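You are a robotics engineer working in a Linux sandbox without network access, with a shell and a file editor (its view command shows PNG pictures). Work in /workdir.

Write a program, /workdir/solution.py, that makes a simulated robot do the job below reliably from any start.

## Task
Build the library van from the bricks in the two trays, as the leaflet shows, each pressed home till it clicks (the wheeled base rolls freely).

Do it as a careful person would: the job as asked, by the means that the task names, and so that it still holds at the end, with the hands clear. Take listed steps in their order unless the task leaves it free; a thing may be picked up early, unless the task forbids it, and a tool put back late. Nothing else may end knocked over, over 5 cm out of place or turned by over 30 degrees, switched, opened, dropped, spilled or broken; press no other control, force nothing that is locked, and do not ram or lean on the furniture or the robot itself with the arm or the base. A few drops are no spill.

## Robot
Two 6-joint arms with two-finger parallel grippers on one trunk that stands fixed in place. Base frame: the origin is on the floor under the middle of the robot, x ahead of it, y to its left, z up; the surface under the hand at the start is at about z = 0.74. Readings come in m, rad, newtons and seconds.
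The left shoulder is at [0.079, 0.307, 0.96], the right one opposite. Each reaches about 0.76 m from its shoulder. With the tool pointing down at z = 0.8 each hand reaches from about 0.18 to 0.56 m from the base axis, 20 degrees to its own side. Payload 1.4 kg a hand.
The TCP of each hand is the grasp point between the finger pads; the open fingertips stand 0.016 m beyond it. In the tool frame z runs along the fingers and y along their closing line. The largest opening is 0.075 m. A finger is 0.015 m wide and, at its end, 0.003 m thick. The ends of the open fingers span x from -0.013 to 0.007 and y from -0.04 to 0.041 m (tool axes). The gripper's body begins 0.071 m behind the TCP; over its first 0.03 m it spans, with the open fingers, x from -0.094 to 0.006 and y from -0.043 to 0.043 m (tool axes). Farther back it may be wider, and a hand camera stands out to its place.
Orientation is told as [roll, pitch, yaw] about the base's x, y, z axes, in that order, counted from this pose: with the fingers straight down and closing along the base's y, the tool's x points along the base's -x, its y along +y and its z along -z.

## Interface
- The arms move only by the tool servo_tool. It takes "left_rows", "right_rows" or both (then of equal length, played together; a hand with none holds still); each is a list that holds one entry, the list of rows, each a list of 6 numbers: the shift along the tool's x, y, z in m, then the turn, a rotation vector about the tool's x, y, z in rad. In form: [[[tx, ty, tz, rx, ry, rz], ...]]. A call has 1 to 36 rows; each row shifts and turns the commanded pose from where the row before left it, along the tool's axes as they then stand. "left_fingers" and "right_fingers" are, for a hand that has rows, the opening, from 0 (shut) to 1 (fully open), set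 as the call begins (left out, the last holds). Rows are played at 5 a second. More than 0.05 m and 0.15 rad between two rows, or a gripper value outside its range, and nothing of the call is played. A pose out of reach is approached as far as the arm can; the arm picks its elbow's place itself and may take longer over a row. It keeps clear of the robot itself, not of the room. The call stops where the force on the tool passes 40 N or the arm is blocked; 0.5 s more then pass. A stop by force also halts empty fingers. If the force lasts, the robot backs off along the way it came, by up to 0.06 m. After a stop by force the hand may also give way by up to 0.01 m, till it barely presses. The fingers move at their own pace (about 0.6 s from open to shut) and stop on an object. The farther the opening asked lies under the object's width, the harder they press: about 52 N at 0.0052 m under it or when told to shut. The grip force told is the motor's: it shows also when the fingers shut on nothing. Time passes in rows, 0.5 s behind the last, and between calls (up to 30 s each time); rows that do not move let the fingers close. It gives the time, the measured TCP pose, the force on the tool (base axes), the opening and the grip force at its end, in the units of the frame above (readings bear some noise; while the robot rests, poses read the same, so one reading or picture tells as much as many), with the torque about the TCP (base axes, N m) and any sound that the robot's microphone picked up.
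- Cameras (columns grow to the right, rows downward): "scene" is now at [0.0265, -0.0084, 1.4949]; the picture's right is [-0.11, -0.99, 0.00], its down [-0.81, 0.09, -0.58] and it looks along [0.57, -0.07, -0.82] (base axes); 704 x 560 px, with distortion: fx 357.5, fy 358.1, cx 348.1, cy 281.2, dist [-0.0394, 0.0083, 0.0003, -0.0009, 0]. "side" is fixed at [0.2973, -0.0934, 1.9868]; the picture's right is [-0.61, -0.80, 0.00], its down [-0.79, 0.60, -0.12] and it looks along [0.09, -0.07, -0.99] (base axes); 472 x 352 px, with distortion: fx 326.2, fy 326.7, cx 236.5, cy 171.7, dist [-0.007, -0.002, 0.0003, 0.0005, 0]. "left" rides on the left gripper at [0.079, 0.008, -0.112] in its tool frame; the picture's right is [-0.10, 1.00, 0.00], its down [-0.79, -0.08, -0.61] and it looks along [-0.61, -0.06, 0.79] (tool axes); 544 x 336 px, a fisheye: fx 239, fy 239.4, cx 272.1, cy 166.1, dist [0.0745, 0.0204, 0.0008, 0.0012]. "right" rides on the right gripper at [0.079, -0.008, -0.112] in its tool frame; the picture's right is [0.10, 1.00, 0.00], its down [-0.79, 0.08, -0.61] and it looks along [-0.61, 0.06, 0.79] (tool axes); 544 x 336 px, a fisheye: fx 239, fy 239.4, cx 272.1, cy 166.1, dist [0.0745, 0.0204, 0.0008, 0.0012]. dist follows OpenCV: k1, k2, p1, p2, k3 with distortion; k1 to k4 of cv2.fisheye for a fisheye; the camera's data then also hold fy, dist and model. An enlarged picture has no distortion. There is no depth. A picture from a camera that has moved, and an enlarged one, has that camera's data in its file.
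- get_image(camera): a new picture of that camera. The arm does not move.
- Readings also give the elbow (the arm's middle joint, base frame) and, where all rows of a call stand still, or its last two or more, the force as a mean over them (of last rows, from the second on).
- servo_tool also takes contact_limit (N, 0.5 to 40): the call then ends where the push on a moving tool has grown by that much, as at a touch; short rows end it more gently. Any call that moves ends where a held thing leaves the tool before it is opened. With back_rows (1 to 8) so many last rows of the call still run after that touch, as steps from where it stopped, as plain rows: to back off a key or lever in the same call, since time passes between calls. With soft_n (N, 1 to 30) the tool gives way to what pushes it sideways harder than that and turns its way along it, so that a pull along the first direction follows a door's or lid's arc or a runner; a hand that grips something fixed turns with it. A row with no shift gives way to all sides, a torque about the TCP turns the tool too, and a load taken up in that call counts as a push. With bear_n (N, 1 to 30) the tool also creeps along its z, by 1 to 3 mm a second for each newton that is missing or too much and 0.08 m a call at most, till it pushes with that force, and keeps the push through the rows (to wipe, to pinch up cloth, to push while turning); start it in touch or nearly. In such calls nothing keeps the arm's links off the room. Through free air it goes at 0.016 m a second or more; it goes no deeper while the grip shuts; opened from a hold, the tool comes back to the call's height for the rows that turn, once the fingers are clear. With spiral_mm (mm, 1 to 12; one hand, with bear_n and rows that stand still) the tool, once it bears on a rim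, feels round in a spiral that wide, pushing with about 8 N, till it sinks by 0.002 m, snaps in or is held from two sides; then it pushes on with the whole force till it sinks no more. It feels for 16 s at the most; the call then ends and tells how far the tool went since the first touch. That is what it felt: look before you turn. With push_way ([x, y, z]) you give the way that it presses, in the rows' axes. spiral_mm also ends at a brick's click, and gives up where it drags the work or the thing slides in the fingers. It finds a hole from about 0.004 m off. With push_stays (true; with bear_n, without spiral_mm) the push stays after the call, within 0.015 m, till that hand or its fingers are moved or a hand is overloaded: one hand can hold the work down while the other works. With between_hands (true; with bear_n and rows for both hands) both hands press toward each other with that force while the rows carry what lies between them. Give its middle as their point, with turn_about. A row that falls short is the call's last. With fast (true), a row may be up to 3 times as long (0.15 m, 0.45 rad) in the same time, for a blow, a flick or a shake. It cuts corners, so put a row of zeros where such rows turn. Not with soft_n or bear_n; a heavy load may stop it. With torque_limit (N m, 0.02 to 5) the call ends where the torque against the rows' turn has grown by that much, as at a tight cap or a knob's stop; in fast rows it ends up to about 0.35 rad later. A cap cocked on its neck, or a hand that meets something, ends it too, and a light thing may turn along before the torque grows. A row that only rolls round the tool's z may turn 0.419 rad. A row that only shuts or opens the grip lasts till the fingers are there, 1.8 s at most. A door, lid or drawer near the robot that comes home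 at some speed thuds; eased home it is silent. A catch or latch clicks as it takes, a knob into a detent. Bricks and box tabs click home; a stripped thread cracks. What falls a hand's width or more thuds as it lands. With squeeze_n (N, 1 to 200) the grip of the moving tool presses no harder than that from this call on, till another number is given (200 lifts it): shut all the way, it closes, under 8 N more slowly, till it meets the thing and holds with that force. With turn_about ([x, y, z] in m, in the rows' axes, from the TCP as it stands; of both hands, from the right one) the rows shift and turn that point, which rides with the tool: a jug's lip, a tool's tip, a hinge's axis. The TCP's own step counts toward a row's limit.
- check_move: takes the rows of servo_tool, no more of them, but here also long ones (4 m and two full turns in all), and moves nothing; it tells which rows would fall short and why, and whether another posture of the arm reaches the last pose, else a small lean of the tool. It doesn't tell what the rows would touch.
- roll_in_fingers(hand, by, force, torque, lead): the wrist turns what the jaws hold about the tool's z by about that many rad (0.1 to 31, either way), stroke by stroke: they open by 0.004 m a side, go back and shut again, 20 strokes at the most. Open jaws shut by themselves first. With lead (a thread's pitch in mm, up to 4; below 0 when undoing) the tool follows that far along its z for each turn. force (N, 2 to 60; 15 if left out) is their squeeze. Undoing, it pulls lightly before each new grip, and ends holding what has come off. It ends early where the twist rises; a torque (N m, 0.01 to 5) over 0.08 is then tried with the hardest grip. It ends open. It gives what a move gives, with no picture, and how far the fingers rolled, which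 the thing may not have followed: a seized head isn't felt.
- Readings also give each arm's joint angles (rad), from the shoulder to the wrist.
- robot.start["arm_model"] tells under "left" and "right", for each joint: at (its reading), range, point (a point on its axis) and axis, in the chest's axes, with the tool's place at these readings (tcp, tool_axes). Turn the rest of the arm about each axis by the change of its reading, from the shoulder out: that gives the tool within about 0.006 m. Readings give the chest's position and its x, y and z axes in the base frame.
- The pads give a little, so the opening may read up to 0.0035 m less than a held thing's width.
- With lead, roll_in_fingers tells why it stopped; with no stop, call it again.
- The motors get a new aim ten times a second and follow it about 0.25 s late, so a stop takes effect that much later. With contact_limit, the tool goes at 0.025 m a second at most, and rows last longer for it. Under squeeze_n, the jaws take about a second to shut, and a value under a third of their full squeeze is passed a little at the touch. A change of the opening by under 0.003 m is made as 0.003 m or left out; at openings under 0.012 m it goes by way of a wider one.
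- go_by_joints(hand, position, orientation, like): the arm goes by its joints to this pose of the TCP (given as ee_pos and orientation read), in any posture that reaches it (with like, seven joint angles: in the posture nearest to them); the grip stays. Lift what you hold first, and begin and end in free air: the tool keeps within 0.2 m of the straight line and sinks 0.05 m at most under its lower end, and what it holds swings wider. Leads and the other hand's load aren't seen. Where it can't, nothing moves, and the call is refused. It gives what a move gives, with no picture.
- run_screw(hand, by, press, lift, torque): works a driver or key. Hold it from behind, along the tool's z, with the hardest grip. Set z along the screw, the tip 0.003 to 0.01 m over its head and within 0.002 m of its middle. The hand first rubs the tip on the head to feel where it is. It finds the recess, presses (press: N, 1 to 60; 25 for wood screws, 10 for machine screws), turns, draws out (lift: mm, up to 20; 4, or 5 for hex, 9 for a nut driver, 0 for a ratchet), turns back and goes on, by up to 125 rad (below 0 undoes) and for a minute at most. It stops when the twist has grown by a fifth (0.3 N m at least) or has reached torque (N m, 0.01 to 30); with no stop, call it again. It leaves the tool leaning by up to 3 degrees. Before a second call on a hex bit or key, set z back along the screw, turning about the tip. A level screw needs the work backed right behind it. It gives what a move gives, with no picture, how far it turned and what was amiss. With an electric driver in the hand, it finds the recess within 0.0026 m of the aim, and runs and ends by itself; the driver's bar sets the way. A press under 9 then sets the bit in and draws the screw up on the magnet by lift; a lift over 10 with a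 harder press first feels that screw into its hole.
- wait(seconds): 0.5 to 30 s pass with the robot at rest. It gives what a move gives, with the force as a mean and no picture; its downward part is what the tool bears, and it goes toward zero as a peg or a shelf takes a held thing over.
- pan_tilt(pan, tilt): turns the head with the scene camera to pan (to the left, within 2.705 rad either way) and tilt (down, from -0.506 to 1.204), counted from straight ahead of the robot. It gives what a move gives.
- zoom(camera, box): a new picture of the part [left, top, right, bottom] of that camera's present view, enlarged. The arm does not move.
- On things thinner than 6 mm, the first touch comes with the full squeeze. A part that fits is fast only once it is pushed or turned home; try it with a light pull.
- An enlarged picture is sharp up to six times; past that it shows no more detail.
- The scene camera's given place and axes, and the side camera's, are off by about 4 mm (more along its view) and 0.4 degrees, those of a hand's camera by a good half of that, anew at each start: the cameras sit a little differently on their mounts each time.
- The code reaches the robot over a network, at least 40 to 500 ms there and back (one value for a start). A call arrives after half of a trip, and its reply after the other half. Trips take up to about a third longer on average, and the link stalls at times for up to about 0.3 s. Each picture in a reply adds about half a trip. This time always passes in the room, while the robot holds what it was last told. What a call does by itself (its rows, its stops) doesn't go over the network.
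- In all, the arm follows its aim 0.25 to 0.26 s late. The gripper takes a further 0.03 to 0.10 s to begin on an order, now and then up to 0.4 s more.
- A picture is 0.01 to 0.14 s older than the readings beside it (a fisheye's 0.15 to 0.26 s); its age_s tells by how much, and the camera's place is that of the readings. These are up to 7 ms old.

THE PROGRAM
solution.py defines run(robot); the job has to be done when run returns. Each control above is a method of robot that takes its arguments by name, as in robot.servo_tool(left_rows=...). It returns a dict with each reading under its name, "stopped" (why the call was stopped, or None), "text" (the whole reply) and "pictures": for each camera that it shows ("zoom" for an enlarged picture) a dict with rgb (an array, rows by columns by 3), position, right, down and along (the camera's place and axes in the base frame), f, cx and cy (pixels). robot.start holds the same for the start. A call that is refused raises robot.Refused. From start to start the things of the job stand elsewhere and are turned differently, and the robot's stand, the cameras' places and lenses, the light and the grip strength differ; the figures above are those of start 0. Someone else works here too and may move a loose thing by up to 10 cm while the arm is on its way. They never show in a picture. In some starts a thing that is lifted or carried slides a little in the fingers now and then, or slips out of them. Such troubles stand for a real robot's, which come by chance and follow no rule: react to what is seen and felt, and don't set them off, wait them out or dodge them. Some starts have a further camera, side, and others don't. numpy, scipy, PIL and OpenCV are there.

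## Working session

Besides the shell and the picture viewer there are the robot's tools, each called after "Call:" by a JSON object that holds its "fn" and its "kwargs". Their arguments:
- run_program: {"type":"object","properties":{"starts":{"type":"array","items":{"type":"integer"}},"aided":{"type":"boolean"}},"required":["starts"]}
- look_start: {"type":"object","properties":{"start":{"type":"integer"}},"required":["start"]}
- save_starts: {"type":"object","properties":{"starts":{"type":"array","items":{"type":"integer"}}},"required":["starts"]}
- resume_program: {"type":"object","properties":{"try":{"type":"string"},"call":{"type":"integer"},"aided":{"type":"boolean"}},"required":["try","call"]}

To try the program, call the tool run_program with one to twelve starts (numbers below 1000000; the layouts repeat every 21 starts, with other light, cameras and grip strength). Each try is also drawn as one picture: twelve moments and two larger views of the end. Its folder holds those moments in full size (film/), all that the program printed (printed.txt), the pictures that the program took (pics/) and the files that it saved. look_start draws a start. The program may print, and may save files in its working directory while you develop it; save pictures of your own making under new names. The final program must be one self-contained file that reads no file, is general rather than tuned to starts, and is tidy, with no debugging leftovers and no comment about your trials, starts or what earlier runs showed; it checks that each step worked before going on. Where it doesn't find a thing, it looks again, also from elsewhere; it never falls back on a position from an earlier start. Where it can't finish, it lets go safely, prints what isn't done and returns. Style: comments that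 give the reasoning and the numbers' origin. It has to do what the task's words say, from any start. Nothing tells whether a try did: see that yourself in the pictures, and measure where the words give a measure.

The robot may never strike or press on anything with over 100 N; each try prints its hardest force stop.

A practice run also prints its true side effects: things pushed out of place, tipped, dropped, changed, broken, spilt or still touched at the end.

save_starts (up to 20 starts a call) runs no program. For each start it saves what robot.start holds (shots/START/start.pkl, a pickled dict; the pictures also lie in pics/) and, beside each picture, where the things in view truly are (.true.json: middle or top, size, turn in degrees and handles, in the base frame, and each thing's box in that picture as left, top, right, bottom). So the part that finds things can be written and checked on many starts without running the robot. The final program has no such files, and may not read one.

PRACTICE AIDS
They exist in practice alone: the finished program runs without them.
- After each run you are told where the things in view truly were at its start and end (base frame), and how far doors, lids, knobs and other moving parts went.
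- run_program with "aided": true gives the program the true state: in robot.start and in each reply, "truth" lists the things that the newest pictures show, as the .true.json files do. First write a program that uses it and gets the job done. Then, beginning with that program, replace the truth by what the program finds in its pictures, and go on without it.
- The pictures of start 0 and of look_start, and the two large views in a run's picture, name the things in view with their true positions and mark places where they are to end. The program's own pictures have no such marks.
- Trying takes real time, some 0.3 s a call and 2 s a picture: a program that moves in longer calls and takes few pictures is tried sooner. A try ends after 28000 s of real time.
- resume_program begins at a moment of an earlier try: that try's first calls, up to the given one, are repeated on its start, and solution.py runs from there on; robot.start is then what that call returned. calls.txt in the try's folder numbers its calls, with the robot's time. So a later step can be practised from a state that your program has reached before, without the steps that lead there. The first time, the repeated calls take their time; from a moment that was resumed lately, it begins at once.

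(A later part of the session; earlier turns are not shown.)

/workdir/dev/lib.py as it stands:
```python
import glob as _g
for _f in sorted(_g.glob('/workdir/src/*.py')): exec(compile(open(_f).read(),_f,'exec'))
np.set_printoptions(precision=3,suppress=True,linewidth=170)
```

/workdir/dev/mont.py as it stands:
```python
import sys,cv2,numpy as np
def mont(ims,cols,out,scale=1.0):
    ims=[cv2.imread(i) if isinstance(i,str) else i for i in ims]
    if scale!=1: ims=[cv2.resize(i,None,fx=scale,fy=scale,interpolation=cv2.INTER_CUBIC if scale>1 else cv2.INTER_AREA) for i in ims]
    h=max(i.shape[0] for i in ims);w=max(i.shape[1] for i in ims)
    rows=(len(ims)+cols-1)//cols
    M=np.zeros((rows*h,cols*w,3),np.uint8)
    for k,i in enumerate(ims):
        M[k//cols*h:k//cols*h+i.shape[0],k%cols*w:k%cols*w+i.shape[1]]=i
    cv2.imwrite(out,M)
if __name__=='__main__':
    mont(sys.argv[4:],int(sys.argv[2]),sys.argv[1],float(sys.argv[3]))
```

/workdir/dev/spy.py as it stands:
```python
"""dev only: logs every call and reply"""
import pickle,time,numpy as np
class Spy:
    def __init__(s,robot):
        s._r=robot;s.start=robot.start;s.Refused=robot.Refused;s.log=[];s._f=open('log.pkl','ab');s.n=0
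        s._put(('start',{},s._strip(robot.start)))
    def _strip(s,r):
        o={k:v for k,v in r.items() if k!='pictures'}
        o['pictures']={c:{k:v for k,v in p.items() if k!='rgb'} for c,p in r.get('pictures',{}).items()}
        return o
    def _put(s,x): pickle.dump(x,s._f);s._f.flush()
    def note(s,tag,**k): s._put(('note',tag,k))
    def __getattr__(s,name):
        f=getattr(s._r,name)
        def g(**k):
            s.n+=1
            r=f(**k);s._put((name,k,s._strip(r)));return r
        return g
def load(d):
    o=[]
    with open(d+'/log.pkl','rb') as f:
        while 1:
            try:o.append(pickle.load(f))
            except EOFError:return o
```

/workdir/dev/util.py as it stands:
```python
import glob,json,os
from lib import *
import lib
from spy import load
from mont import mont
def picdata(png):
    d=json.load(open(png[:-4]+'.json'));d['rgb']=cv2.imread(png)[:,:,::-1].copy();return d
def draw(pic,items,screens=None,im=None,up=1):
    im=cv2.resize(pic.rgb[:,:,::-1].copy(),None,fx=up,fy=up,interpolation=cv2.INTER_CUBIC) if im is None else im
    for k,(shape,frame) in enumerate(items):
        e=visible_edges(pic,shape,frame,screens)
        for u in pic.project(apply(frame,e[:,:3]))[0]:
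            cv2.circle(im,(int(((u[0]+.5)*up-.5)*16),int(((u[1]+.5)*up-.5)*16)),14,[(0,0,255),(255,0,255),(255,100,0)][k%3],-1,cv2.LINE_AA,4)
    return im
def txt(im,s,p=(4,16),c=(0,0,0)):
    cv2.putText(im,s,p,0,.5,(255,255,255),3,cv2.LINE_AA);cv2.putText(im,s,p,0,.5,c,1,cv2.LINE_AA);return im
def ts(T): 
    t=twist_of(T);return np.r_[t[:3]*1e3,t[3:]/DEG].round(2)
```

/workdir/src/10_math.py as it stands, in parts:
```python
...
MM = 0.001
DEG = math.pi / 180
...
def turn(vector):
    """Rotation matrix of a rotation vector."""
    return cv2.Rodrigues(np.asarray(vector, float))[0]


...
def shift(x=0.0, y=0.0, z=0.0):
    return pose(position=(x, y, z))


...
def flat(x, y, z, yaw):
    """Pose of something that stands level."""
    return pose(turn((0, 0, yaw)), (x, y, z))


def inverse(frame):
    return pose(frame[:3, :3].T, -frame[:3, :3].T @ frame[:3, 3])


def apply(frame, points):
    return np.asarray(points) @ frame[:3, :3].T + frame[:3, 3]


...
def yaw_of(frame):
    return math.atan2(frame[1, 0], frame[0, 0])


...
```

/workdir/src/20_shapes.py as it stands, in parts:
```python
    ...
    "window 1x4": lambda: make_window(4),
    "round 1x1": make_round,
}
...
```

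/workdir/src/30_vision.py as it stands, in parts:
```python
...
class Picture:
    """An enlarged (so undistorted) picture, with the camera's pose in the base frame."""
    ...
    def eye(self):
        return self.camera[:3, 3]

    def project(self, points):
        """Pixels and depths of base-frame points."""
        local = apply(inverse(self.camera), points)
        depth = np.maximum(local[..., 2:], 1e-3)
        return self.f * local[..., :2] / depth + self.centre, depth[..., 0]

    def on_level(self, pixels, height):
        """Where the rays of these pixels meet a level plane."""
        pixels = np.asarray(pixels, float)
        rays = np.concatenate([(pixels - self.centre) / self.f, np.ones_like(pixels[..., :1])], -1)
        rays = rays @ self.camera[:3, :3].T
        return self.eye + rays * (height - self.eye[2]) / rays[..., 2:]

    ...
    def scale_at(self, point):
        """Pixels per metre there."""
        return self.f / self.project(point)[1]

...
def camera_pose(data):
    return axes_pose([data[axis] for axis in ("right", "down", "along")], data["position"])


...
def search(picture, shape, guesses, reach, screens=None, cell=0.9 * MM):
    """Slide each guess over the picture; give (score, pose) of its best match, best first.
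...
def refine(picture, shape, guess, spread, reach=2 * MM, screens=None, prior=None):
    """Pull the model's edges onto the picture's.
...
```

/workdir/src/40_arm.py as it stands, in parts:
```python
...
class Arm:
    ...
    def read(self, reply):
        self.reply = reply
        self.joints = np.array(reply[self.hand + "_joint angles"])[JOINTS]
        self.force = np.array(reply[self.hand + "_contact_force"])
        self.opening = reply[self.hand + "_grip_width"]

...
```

View /workdir/dev/m1.png

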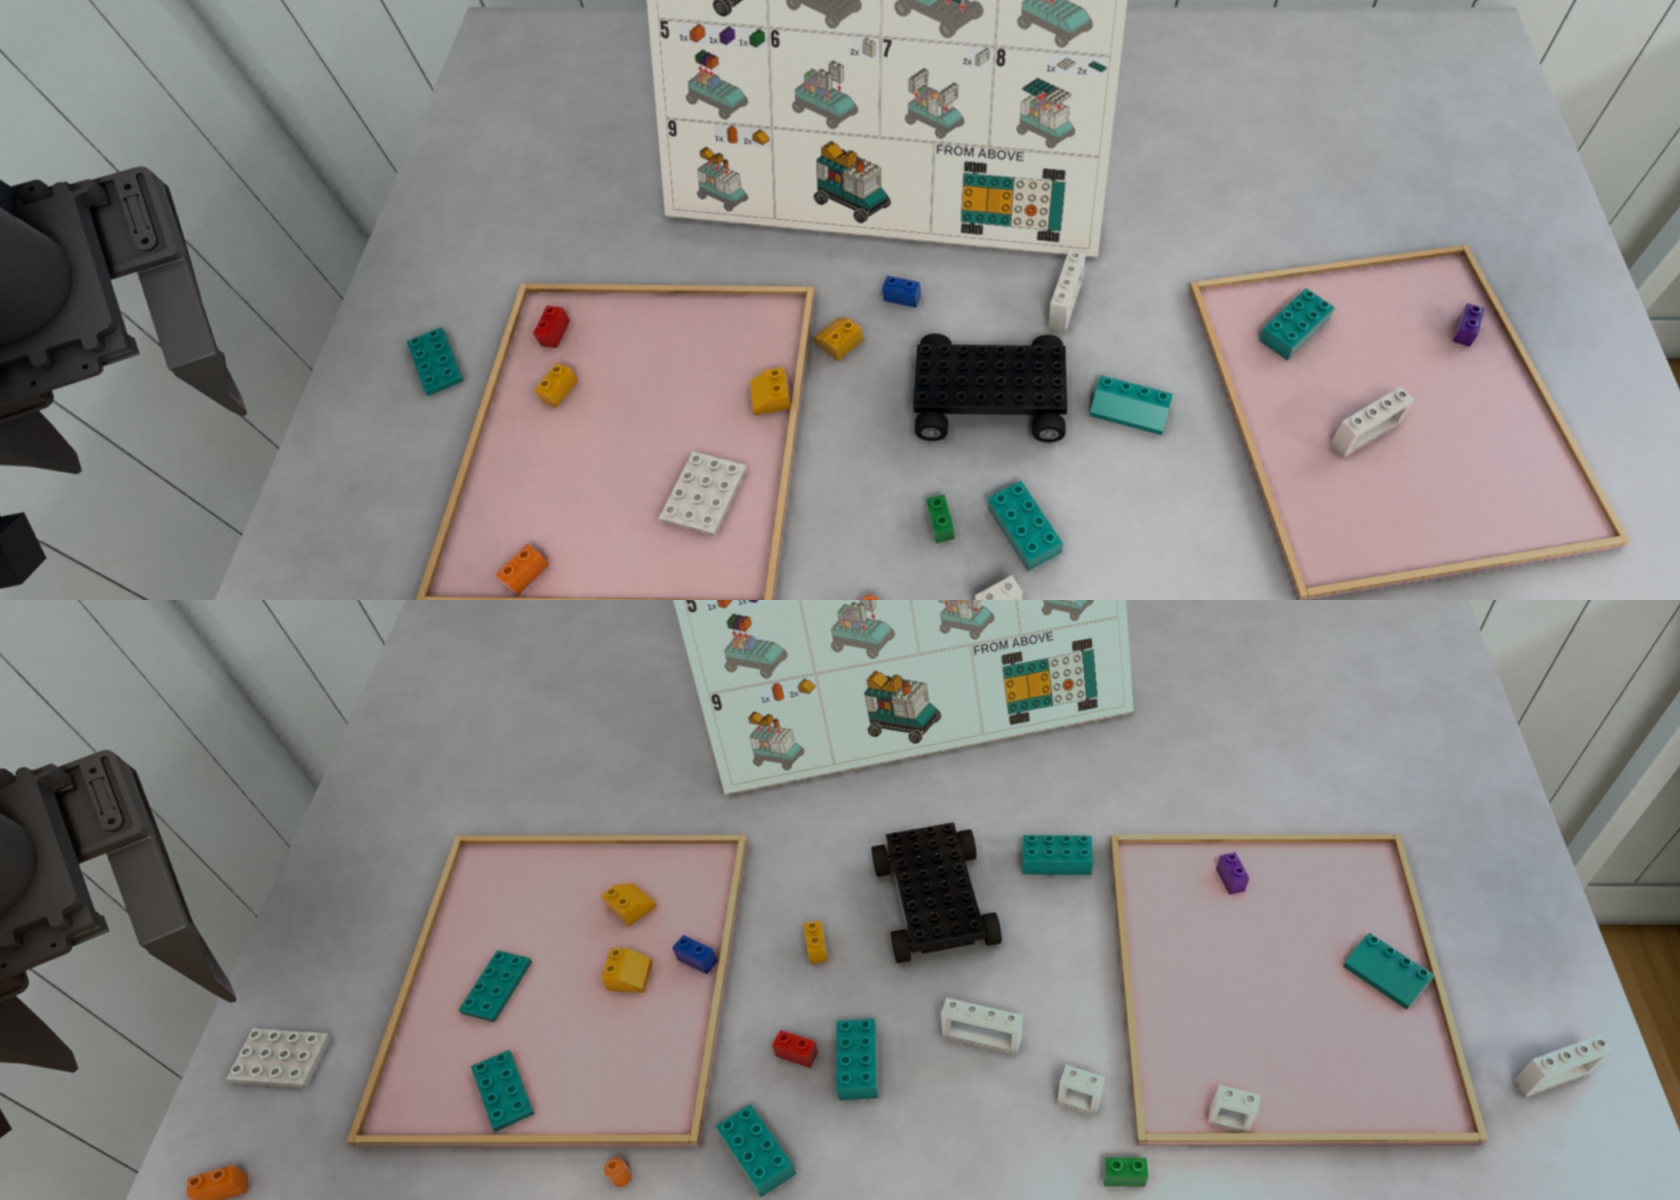

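```bash
cd /workdir; cat > src/35_survey.py <<'E'

# ---------------------------------------------------------------------------
# Finding the things on the table with the scene camera
# ---------------------------------------------------------------------------

TABLE = 0.74                        # height of the table, as the task gives it
TRAY_FLOOR, TRAY_RIM_TOP, TRAY_RIM = 6 * MM, 13 * MM, 6 * MM
AREA = ((0.20, -0.68), (0.78, 0.68))    # all that the two arms can reach of the table

# Hue (degrees) of each plastic with the table as grey, and the least saturation:
# the warm ones have to stand out from the wood of the trays' rims.
HUES = {"red": (2, 0.65), "orange": (24, 0.7), "yellow": (41, 0.7), "green": (139, 0.45),
        "teal": (176, 0.35), "blue": (219, 0.5), "purple": (268, 0.4)}


def lens_pixels(data, local):
    """Where points, in the camera's axes, fall in its plain (distorted) picture."""
    local = np.asarray(local, float)
    off_axis = np.hypot(local[..., 0], local[..., 1]) + 1e-9
    if data["model"] == "fisheye":
        radius, terms = np.arctan2(off_axis, local[..., 2]), data["dist"]
    else:
        radius, terms = off_axis / local[..., 2], data["dist"][:2]
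    radius = radius * (1 + sum(k * radius ** (2 * i + 2) for i, k in enumerate(terms)))
    return local[..., :2] * (radius / off_axis)[..., None] * (data["f"], data["fy"]) + (data["cx"], data["cy"])


def stitch(tiles):
    """Enlarged pictures of one camera at rest as one picture, blended where they overlap."""
    f = float(np.median([tile["f"] for tile in tiles]))
    corners = np.array([(-tile["cx"] / tile["f"], -tile["cy"] / tile["f"]) for tile in tiles]) * f
    extents = np.array([np.array(tile["rgb"].shape[1::-1]) * f / tile["f"] for tile in tiles])
    origin = corners.min(0)
    size = tuple(int(n) for n in (corners + extents).max(0) - origin)
    total, weight = np.zeros(size[::-1] + (3,), np.float32), np.zeros(size[::-1], np.float32)
    for tile, corner in zip(tiles, corners):
        place = np.c_[np.eye(2) * f / tile["f"], corner - origin]
        inward = [np.minimum(np.arange(n), np.arange(n)[::-1]) for n in tile["rgb"].shape[:2]]
        share = cv2.warpAffine(np.minimum.outer(*inward).astype(np.float32), place, size)
        total += share[..., None] * cv2.warpAffine(tile["rgb"].astype(np.float32), place, size,
                                                   flags=cv2.INTER_CUBIC, borderMode=cv2.BORDER_REPLICATE)
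        weight += share
    rgb = (total / (weight[..., None] + 1e-6)).clip(0, 255).astype(np.uint8)
    return dict(tiles[0], rgb=rgb, f=f, cx=-origin[0], cy=-origin[1])


def disc(diameter):
    return cv2.getStructuringElement(cv2.MORPH_ELLIPSE, (int(diameter) | 1,) * 2)


def morph(mask, operation, diameter):
    return cv2.morphologyEx(mask.astype(np.uint8), operation, disc(diameter)) > 0


def table_grey(colours):
    """The table's colour among colours from the table and the trays: their less red half."""
    colours = colours.reshape(-1, 3)
    redness = colours[:, 0] / (colours.sum(1) + 1)
    return np.median(colours[redness <= np.median(redness)], 0)


def hue_saturation_value(image, grey):
    return cv2.split(cv2.cvtColor((image / grey).astype(np.float32), cv2.COLOR_RGB2HSV))


def hue_gap(hue, other):
    return np.abs((hue - other + 180) % 360 - 180)


def colour_masks(image, grey):
    hue, saturation, value = hue_saturation_value(image, grey)
    nearest = np.argmin([hue_gap(hue, h) for h, _ in HUES.values()], 0)
    masks = {name: (nearest == i) & (hue_gap(hue, h) < 25) & (saturation > least) & (value > 0.2)
             for i, (name, (h, least)) in enumerate(HUES.items())}
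    masks["black"] = (value < 0.33) & ~np.any(list(masks.values()), 0)
    return masks


class Furniture:
    """The table's front edge, the trays and the leaflet, from a plain scene picture."""

    STEP = 2 * MM

    def __init__(self, data):
        xs, ys = np.arange(0.14, 0.92, self.STEP), np.arange(-0.7, 0.7, self.STEP)
        self.origin = np.array([xs[0], ys[0]])
        x, y = np.meshgrid(xs, ys, indexing="ij")

        def from_above(height):
            local = apply(inverse(camera_pose(data)), np.dstack([x, y, np.full_like(x, height)]))
            return cv2.remap(cv2.GaussianBlur(data["rgb"].astype(np.float32), (0, 0), 0.7),
                             lens_pixels(data, local).astype(np.float32), None, cv2.INTER_LINEAR)

        view = from_above(TABLE)
        grey = table_grey(view[(x > 0.32) & (x < 0.66) & (np.abs(y) < 0.45)])
        hue, saturation, value = hue_saturation_value(view, grey)
        # The floor and the table's edge band are wood: walk from the robot until the wood ends.
        wood = (saturation > 0.25) | (value < 0.5)
        self.front = float(xs[np.argmax(wood[:, np.abs(ys) < 0.3].mean(1) < 0.35)])

        # The leaflet is the one wide thing behind the parts that is brighter than the table.
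        paper = morph((value > 1.08 * np.median(value[(x > 0.6) & (np.abs(y) < 0.4) & (x < 0.7)]))
                      & (x > 0.6) & (np.abs(y) < 0.42) & (saturation < 0.25) & (hue_gap(hue, 350) > 25),
                      cv2.MORPH_CLOSE, 5)
        self.leaflet = self.near_edge(paper)

        hue, saturation, value = hue_saturation_value(from_above(TABLE + TRAY_RIM_TOP), grey)
        tray = ((hue_gap(hue, 350) < 25) & (saturation > 0.08) | (hue_gap(hue, 30) < 20) & (saturation > 0.25))
        tray = morph(tray & (x > self.front + 0.02) & (x < 0.8), cv2.MORPH_CLOSE, 3)
        self.trays = [self.rectangle_in(tray & (side * y > -0.05)) for side in (1, -1)]
        self.trays = [tray for tray in self.trays if tray is not None]

    def largest(self, mask, narrowest):
        """Outline points (base frame) of the largest patch, without holes and narrow outgrowths."""
        filled = np.zeros(mask.shape, np.uint8)
        cv2.drawContours(filled, cv2.findContours(mask.astype(np.uint8), cv2.RETR_EXTERNAL,
                                                  cv2.CHAIN_APPROX_NONE)[0], -1, 1, -1)
        outlines = cv2.findContours(morph(filled, cv2.MORPH_OPEN, narrowest / self.STEP).astype(np.uint8),
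                                    cv2.RETR_EXTERNAL, cv2.CHAIN_APPROX_NONE)[0]
        if not outlines:
            return None
        return max(outlines, key=cv2.contourArea)[:, 0, ::-1] * self.STEP + self.origin

    def near_edge(self, mask):
        """The two ends of the leaflet's foot."""
        outline = self.largest(mask, 0.05)
        if outline is None:
            return None
        ys = np.linspace(outline[:, 1].min() + 0.06, outline[:, 1].max() - 0.06, 15)
        xs = np.array([outline[np.abs(outline[:, 1] - y) < 2 * self.STEP, 0].min() for y in ys])
        slope = np.median((xs[7:] - xs[:-7]) / (ys[7:] - ys[:-7]))
        ends = np.array([outline[:, 1].min(), outline[:, 1].max()])
        return np.c_[np.median(xs - slope * ys) + slope * ends, ends]

    def rectangle_in(self, mask):
        """Pose and half sizes of a tray. Medians of its sides ignore bricks that touch it."""
        outline = self.largest(mask, 0.06)
        if outline is None:
            return None
        middle = (outline.min(0) + outline.max(0)) / 2

        def sides(yaw):
            local = (outline - middle) @ turn((0, 0, yaw))[:2, :2]
            axis = np.abs(local / np.abs(local).max(0)).argmax(1)
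            groups = [local[(axis == a) & (sign * local[:, a] > 0), a] for a in (0, 1) for sign in (-1, 1)]
            places = np.array([np.median(group) for group in groups])
            return sum(np.minimum(np.abs(g - p), 4 * MM).sum() for g, p in zip(groups, places)), places

        yaw = min(np.arange(-45, 45, 0.5) * DEG, key=lambda yaw: sides(yaw)[0])
        places = sides(yaw)[1].reshape(2, 2)
        return flat(*middle, TABLE, yaw) @ shift(*places.mean(1)), np.ptp(places, axis=1) / 2 + self.STEP / 2

    def level(self, point):
        """Height of what lies under this point: the table or a tray's floor."""
        inside = any((np.abs(apply(inverse(frame), np.r_[point[:2], TABLE])[:2]) < half).all()
                     for frame, half in self.trays)
        return TABLE + inside * TRAY_FLOOR


def silhouette(picture, shape, frame, grow=0):
    """Mask of the picture that the shape covers."""
    mask = np.zeros(picture.rgb.shape[:2], np.uint8)
    for hull in shape.solids.hulls:
        outline = cv2.convexHull(np.rint(picture.project(apply(frame, hull))[0]).astype(np.int32))
        cv2.fillConvexPoly(mask, outline, 1)
        if grow:
            cv2.polylines(mask, [outline], True, 1, 2 * grow)
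    return mask > 0


class Part:
    """A loose thing as last seen: its own frame, and the frame of the face it lies on."""

    def __init__(self, kind, colour, frame, score=0.0, evidence=0.0):
        self.kind, self.colour, self.frame = kind, colour, frame
        self.score, self.evidence = score, evidence
        self.shape = SHAPES[kind]

    def __str__(self):
        return f"{self.colour} {self.kind}"

    @property
    def middle(self):
        return apply(self.frame, self.shape.middle)


# Yaws that differ to the eye: sloped bricks have a front, the round one has no yaw.
def distinct_yaws(kind):
    if kind == "round 1x1":
        return [0.0]
    small = max(SHAPES[kind].high - SHAPES[kind].low) < 0.05
    return np.arange(0, 360 if kind.startswith("slope") else 180, 9 if small else 4 if kind == "base" else 6) * DEG


ON_A_LEVEL = (0.01, 0.01, 0.0005, 0.005, 0.005, 0.2)


def best_match(picture, mask, colour, kinds, pixel, reach, furniture):
    """The kind and pose that explain most edges around a pixel of a colour's mask."""
    found = []
    for kind in kinds:
        shape = SHAPES[kind]
        level = furniture.level(picture.on_level(pixel, TABLE + TRAY_FLOOR + shape.middle[2]))
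        x, y, _ = picture.on_level(pixel, level + shape.middle[2])
        guesses = [flat(x, y, level, yaw) for yaw in distinct_yaws(kind)]
        for _, guess in search(picture, shape, guesses, reach, cell=1.3 * MM)[:3]:
            fit = refine(picture, shape, guess, ON_A_LEVEL, 2.5 * MM)
            if fit.count:
                filled = mask[silhouette(picture, shape, fit.frame)].mean()
                # Edges found count for a model and edges missed against it, so a
                # small part does not win by fitting a piece of a large one.
                evidence = fit.count * (fit.score * min(1.0, filled / 0.8) - 0.2)
                found.append(Part(kind, colour, fit.frame, fit.score, evidence))
    return max(found, key=lambda part: part.evidence, default=None)


def find_parts(picture, furniture, wanted):
    """All that looks like one of the wanted (colour, kind) pairs, the clearest first."""
    columns, rows = np.meshgrid(*(np.arange(n, dtype=np.float32) for n in picture.size))
    x, y, _ = cv2.split(picture.on_level(np.dstack([columns, rows]), TABLE + 0.02))
    area = (x > furniture.front - 0.01) & (x < AREA[1][0]) & (np.abs(y) < AREA[1][1])
    grey = table_grey(picture.smooth[area & (x > 0.32) & (x < 0.66) & (np.abs(y) < 0.45)][::50])
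    masks = colour_masks(picture.smooth, grey)
    # White parts hardly differ from the table in colour, but they are full of edges.
    hue, saturation, value = hue_saturation_value(picture.smooth, grey)
    coloured = np.any(list(masks.values()), 0) | (saturation > 0.28)
    steep = np.sqrt((picture.slopes[0] ** 2 + picture.slopes[1] ** 2).mean(2)) > 1.3 * picture.faint
    edgy = morph(steep & ~morph(coloured, cv2.MORPH_DILATE, 9), cv2.MORPH_CLOSE, 19)
    masks["white"] = morph(edgy, cv2.MORPH_OPEN, 9)
    masks["black"] = morph(morph(masks["black"], cv2.MORPH_CLOSE, 9), cv2.MORPH_OPEN, 15)

    parts = []
    for colour in {colour for colour, _ in wanted}:
        kinds = sorted({kind for c, kind in wanted if c == colour})
        matching = masks[colour] if colour != "white" else ~coloured & (value > 0.6)
        count, labels, boxes, _ = cv2.connectedComponentsWithStats(
            morph(masks[colour] & area, cv2.MORPH_OPEN, 3).astype(np.uint8))
        for label in range(1, count):
            left, top, width, height, _ = boxes[label]
            # Work on a cut-out: the whole picture would be slow.
            corner = np.maximum((left - 90, top - 90), 0)
            cut = np.s_[corner[1]:top + height + 90, corner[0]:left + width + 90]
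            rest = labels[cut] == label
            scale = picture.scale_at(picture.on_level((left, top), TABLE))
            least = (2500 if colour == "black" else 110) * (MM * scale) ** 2
            if rest.sum() < least or max(width, height) > 0.26 * scale:
                continue
            detail = picture.cut_out(cut)
            while rest.sum() >= least:
                spots = np.argwhere(rest)[:, ::-1]
                reach = max(8 * MM, np.ptp(spots, axis=0).max() / 2 / scale - 12 * MM)
                part = best_match(detail, matching[cut], colour, kinds,
                                  (spots.min(0) + spots.max(0)) / 2, min(reach, 0.07), furniture)
                if part is None or part.evidence < 5:
                    break
                covered = silhouette(detail, part.shape, part.frame, grow=4)
                if (rest & covered).sum() < least / 2:
                    break
                parts.append(part)
                rest = morph(rest & ~covered, cv2.MORPH_OPEN, 7)
    return sorted(parts, key=lambda part: -part.evidence)

E
python3 - <<'E'
s=open('/workdir/src/30_vision.py').read()
s=s.replace('''    def project(self, points):''','''    def cut_out(self, cut):
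        """The part [rows, columns] as a picture of its own."""
        other = copy.copy(self)
        other.rgb, other.smooth, other.faint = self.rgb[cut], self.smooth[cut], self.faint[cut]
        other.slopes, other.fields = [slope[cut] for slope in self.slopes], {}
        other.centre = self.centre - (cut[1].start, cut[0].start)
        other.size = np.array(other.rgb.shape[1::-1])
        return other

    def project(self, points):''')
open('/workdir/src/30_vision.py','w').write(s)
s=open('/workdir/src/10_math.py').read()
open('/workdir/src/10_math.py','w').write('import copy\n'+s)
E
cat > dev/s2.py <<'E'
import sys,time,pickle,collections; sys.path.insert(0,'/workdir/dev')
from util import *
W=[('black','base')]+[('teal','brick 2x4')]*3+[('teal','slope 2x4')]+[(c,'brick 1x2') for c in('red','yellow','blue','green','purple','orange')]+[('white','window 1x2')]*2+[('white','window 1x4')]*2+[('teal','plate 2x4')]*2+[('white','plate 3x4')]+[('yellow','slope 2x2')]*2+[('orange','round 1x1')]
ims=[]
for s in (0,1,3,5,6,8):
    t=time.time()
    fu=Furniture(picdata(sorted(glob.glob(f'runs/005_start{s}/pics/*_scene.png'))[1]))
    print(s,'front %.3f'%fu.front,'leaflet',fu.leaflet.ravel(),[(T[:2,3],round(yaw_of(T)/DEG,1),h) for T,h in fu.trays])
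    pic=Picture(stitch([picdata(f) for f in sorted(glob.glob(f'runs/005_start{s}/pics/*_zoom.png'))[:8]]))
    P=find_parts(pic,fu,W)
    c=collections.Counter((p.colour,p.kind) for p in P);w=collections.Counter(W)
    print('  %.1fs'%(time.time()-t),'missing',dict(w-c),'extra',dict(c-w),' '.join('%s%s:%.2f/%d'%(p.colour[0],p.kind[0]+p.kind[-3::2],p.score,p.evidence) for p in P))
    th={}
    for f in glob.glob(f'shots/{s}/pics/*.true.json'):
        for t in json.load(open(f))['things']: th[(t['name'],tuple(t['centre']))]=t
    e=np.array([min((p.middle-t['centre'] for p in P),key=np.linalg.norm) for t in th.values()])*1e3
    print('  err',e.mean(0),e.std(0),abs(e-e.mean(0)).max(0))
    im=draw(pic,[(p.shape,p.frame) for p in P])
    for T,h in fu.trays: cv2.polylines(im,[pic.project(apply(T,[(a*h[0],b*h[1],TRAY_RIM_TOP) for a,b in((1,1),(1,-1),(-1,-1),(-1,1))]))[0].astype(np.int32)],True,(255,0,0))
    cv2.polylines(im,[pic.project(np.c_[fu.leaflet,[.74,.74]])[0].astype(np.int32),pic.project(np.array([(fu.front,y,.74) for y in(-.5,.5)]))[0].astype(np.int32)],False,(255,0,0),2)
    ims.append(im[150:1000,150:2350])
mont([ims[2],ims[5]],1,'dev/m1.png',.8)
E
python3 dev/s2.py
```

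```text
0 front 0.292 leaflet [ 0.763 -0.354  0.731  0.122] [(array([0.512, 0.209]), 0.0, array([0.157, 0.136])), (array([ 0.525, -0.399]), -1.0, array([0.155, 0.134]))]
  9.7s missing {} extra {('white', 'window 1x2'): 3} bbae:0.47/484 wp34:0.50/193 tp24:0.61/186 tp24:0.56/167 tb24:0.54/159 tb24:0.50/140 ts24:0.59/137 tb24:0.48/130 ww14:0.42/90 ys22:0.56/74 ww14:0.36/70 ys22:0.52/66 yb12:0.58/65 pb12:0.57/63 ob12:0.51/52 rb12:0.51/52 ww12:0.39/51 bb12:0.48/48 ww12:0.34/38 or11:0.46/23 ww12:0.28/22 gb12:0.56/20 ww12:0.25/14 ww12:0.23/9
  err [ 8.099 12.036 -1.261] [25.6   27.38   3.788] [ 75.286 105.366  14.414]
1 front 0.292 leaflet [ 0.796 -0.192  0.752  0.128] [(array([0.49 , 0.249]), 1.5, array([0.158, 0.136])), (array([ 0.547, -0.394]), -3.5, array([0.154, 0.135]))]
  9.4s missing {} extra {('white', 'window 1x4'): 2} bbae:0.45/449 wp34:0.50/188 tb24:0.53/156 tp24:0.50/138 tp24:0.49/131 tb24:0.47/130 ww14:0.51/126 ts24:0.56/125 tb24:0.43/111 ww14:0.44/97 ww12:0.51/76 ys22:0.57/76 ww14:0.35/66 ys22:0.52/63 bb12:0.51/52 pb12:0.48/48 ob12:0.49/45 ww14:0.32/44 gb12:0.49/42 rb12:0.47/42 yb12:0.45/34 or11:0.50/23 ww12:0.26/15
  err [ 1.374  3.316 -0.023] [ 2.178 11.86   0.311] [ 7.787 45.765  0.554]
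3 front 0.242 leaflet [ 0.659 -0.138  0.722  0.346] [(array([0.464, 0.297]), -1.0, array([0.154, 0.135])), (array([ 0.491, -0.334]), 10.0, array([0.153, 0.133]))]
  16.4s missing {} extra {('white', 'window 1x4'): 1, ('white', 'window 1x2'): 2} bbae:0.35/259 tb24:0.47/130 tb24:0.47/127 wp34:0.39/123 tp24:0.44/108 ts24:0.46/90 ww14:0.40/84 tp24:0.37/77 ww14:0.36/75 tb24:0.36/75 ww14:0.37/69 ww12:0.43/58 ww12:0.39/46 ys22:0.42/46 gb12:0.46/43 ww12:0.36/39 ob12:0.39/33 rb12:0.37/29 ys22:0.34/28 bb12:0.35/26 yb12:0.36/26 pb12:0.36/18 or11:0.40/11 ww12:0.22/5
  err [ 3.524  0.65  -0.115] [23.023  5.928  0.291] [89.036 19.963  0.447]
5 front 0.294 leaflet [ 0.816 -0.022  0.722  0.312] [(array([0.515, 0.358]), 0.0, array([0.158, 0.137])), (array([ 0.514, -0.247]), 0.0, array([0.155, 0.132]))]
  9.9s missing {} extra {('white', 'window 1x4'): 1, ('white', 'window 1x2'): 1} bbae:0.31/205 wp34:0.44/155 tb24:0.50/144 ww14:0.48/130 tb24:0.47/128 tp24:0.48/127 tp24:0.44/110 ww14:0.43/96 tb24:0.39/91 ts24:0.43/80 ww14:0.35/63 ys22:0.51/62 rb12:0.53/56 ww12:0.41/53 ys22:0.45/52 gb12:0.51/52 ob12:0.48/47 ww12:0.38/46 yb12:0.43/39 pb12:0.46/32 bb12:0.47/29 or11:0.47/20 ww12:0.26/16
  err [ 2.115  1.852 -0.049] [0.668 1.26  0.295] [1.226 2.723 0.41 ]
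6 front 0.300 leaflet [0.792 0.098 0.779 0.27 ] [(array([0.582, 0.35 ]), 0.0, array([0.161, 0.139])), (array([ 0.557, -0.263]), 1.5, array([0.159, 0.137]))]
  9.0s missing {} extra {('white', 'window 1x4'): 2, ('white', 'plate 3x4'): 1} bbae:0.35/261 tp24:0.50/135 ww14:0.52/134 wp34:0.41/134 ww14:0.49/117 tb24:0.44/113 ww14:0.46/110 ts24:0.52/108 tb24:0.41/100 tp24:0.40/91 tb24:0.39/90 ww12:0.50/76 ys22:0.56/72 wp34:0.31/71 ww12:0.48/70 ww14:0.36/67 gb12:0.58/65 bb12:0.57/64 pb12:0.57/64 ys22:0.51/61 yb12:0.53/56 rb12:0.50/48 ob12:0.47/46 or11:0.50/28
  err [12.475  6.706  0.048] [2.432 4.115 0.398] [3.793 6.84  1.079]
8 front 0.342 leaflet [0.798 0.13  0.798 0.304] [(array([0.563, 0.307]), 0.0, array([0.158, 0.136])), (array([ 0.557, -0.279]), 4.5, array([0.156, 0.135]))]
  8.5s missing {} extra {('white', 'plate 3x4'): 1, ('white', 'window 1x4'): 1, ('white', 'window 1x2'): 2} bbae:0.38/321 wp34:0.43/147 tp24:0.52/145 ts24:0.62/138 tp24:0.49/132 tb24:0.46/120 tb24:0.45/119 ww14:0.45/113 ww14:0.47/110 tb24:0.43/108 ww14:0.43/102 ww12:0.46/67 wp34:0.30/65 ys22:0.52/64 bb12:0.53/56 ys22:0.47/52 ww12:0.40/51 pb12:0.51/51 ob12:0.47/46 gb12:0.53/41 rb12:0.40/33 yb12:0.38/29 ww12:0.35/24 or11:0.44/19 ww12:0.25/13
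  err [ 0.12   1.475 -0.045] [0.673 0.788 0.296] [1.335 1.33  0.39 ]
```

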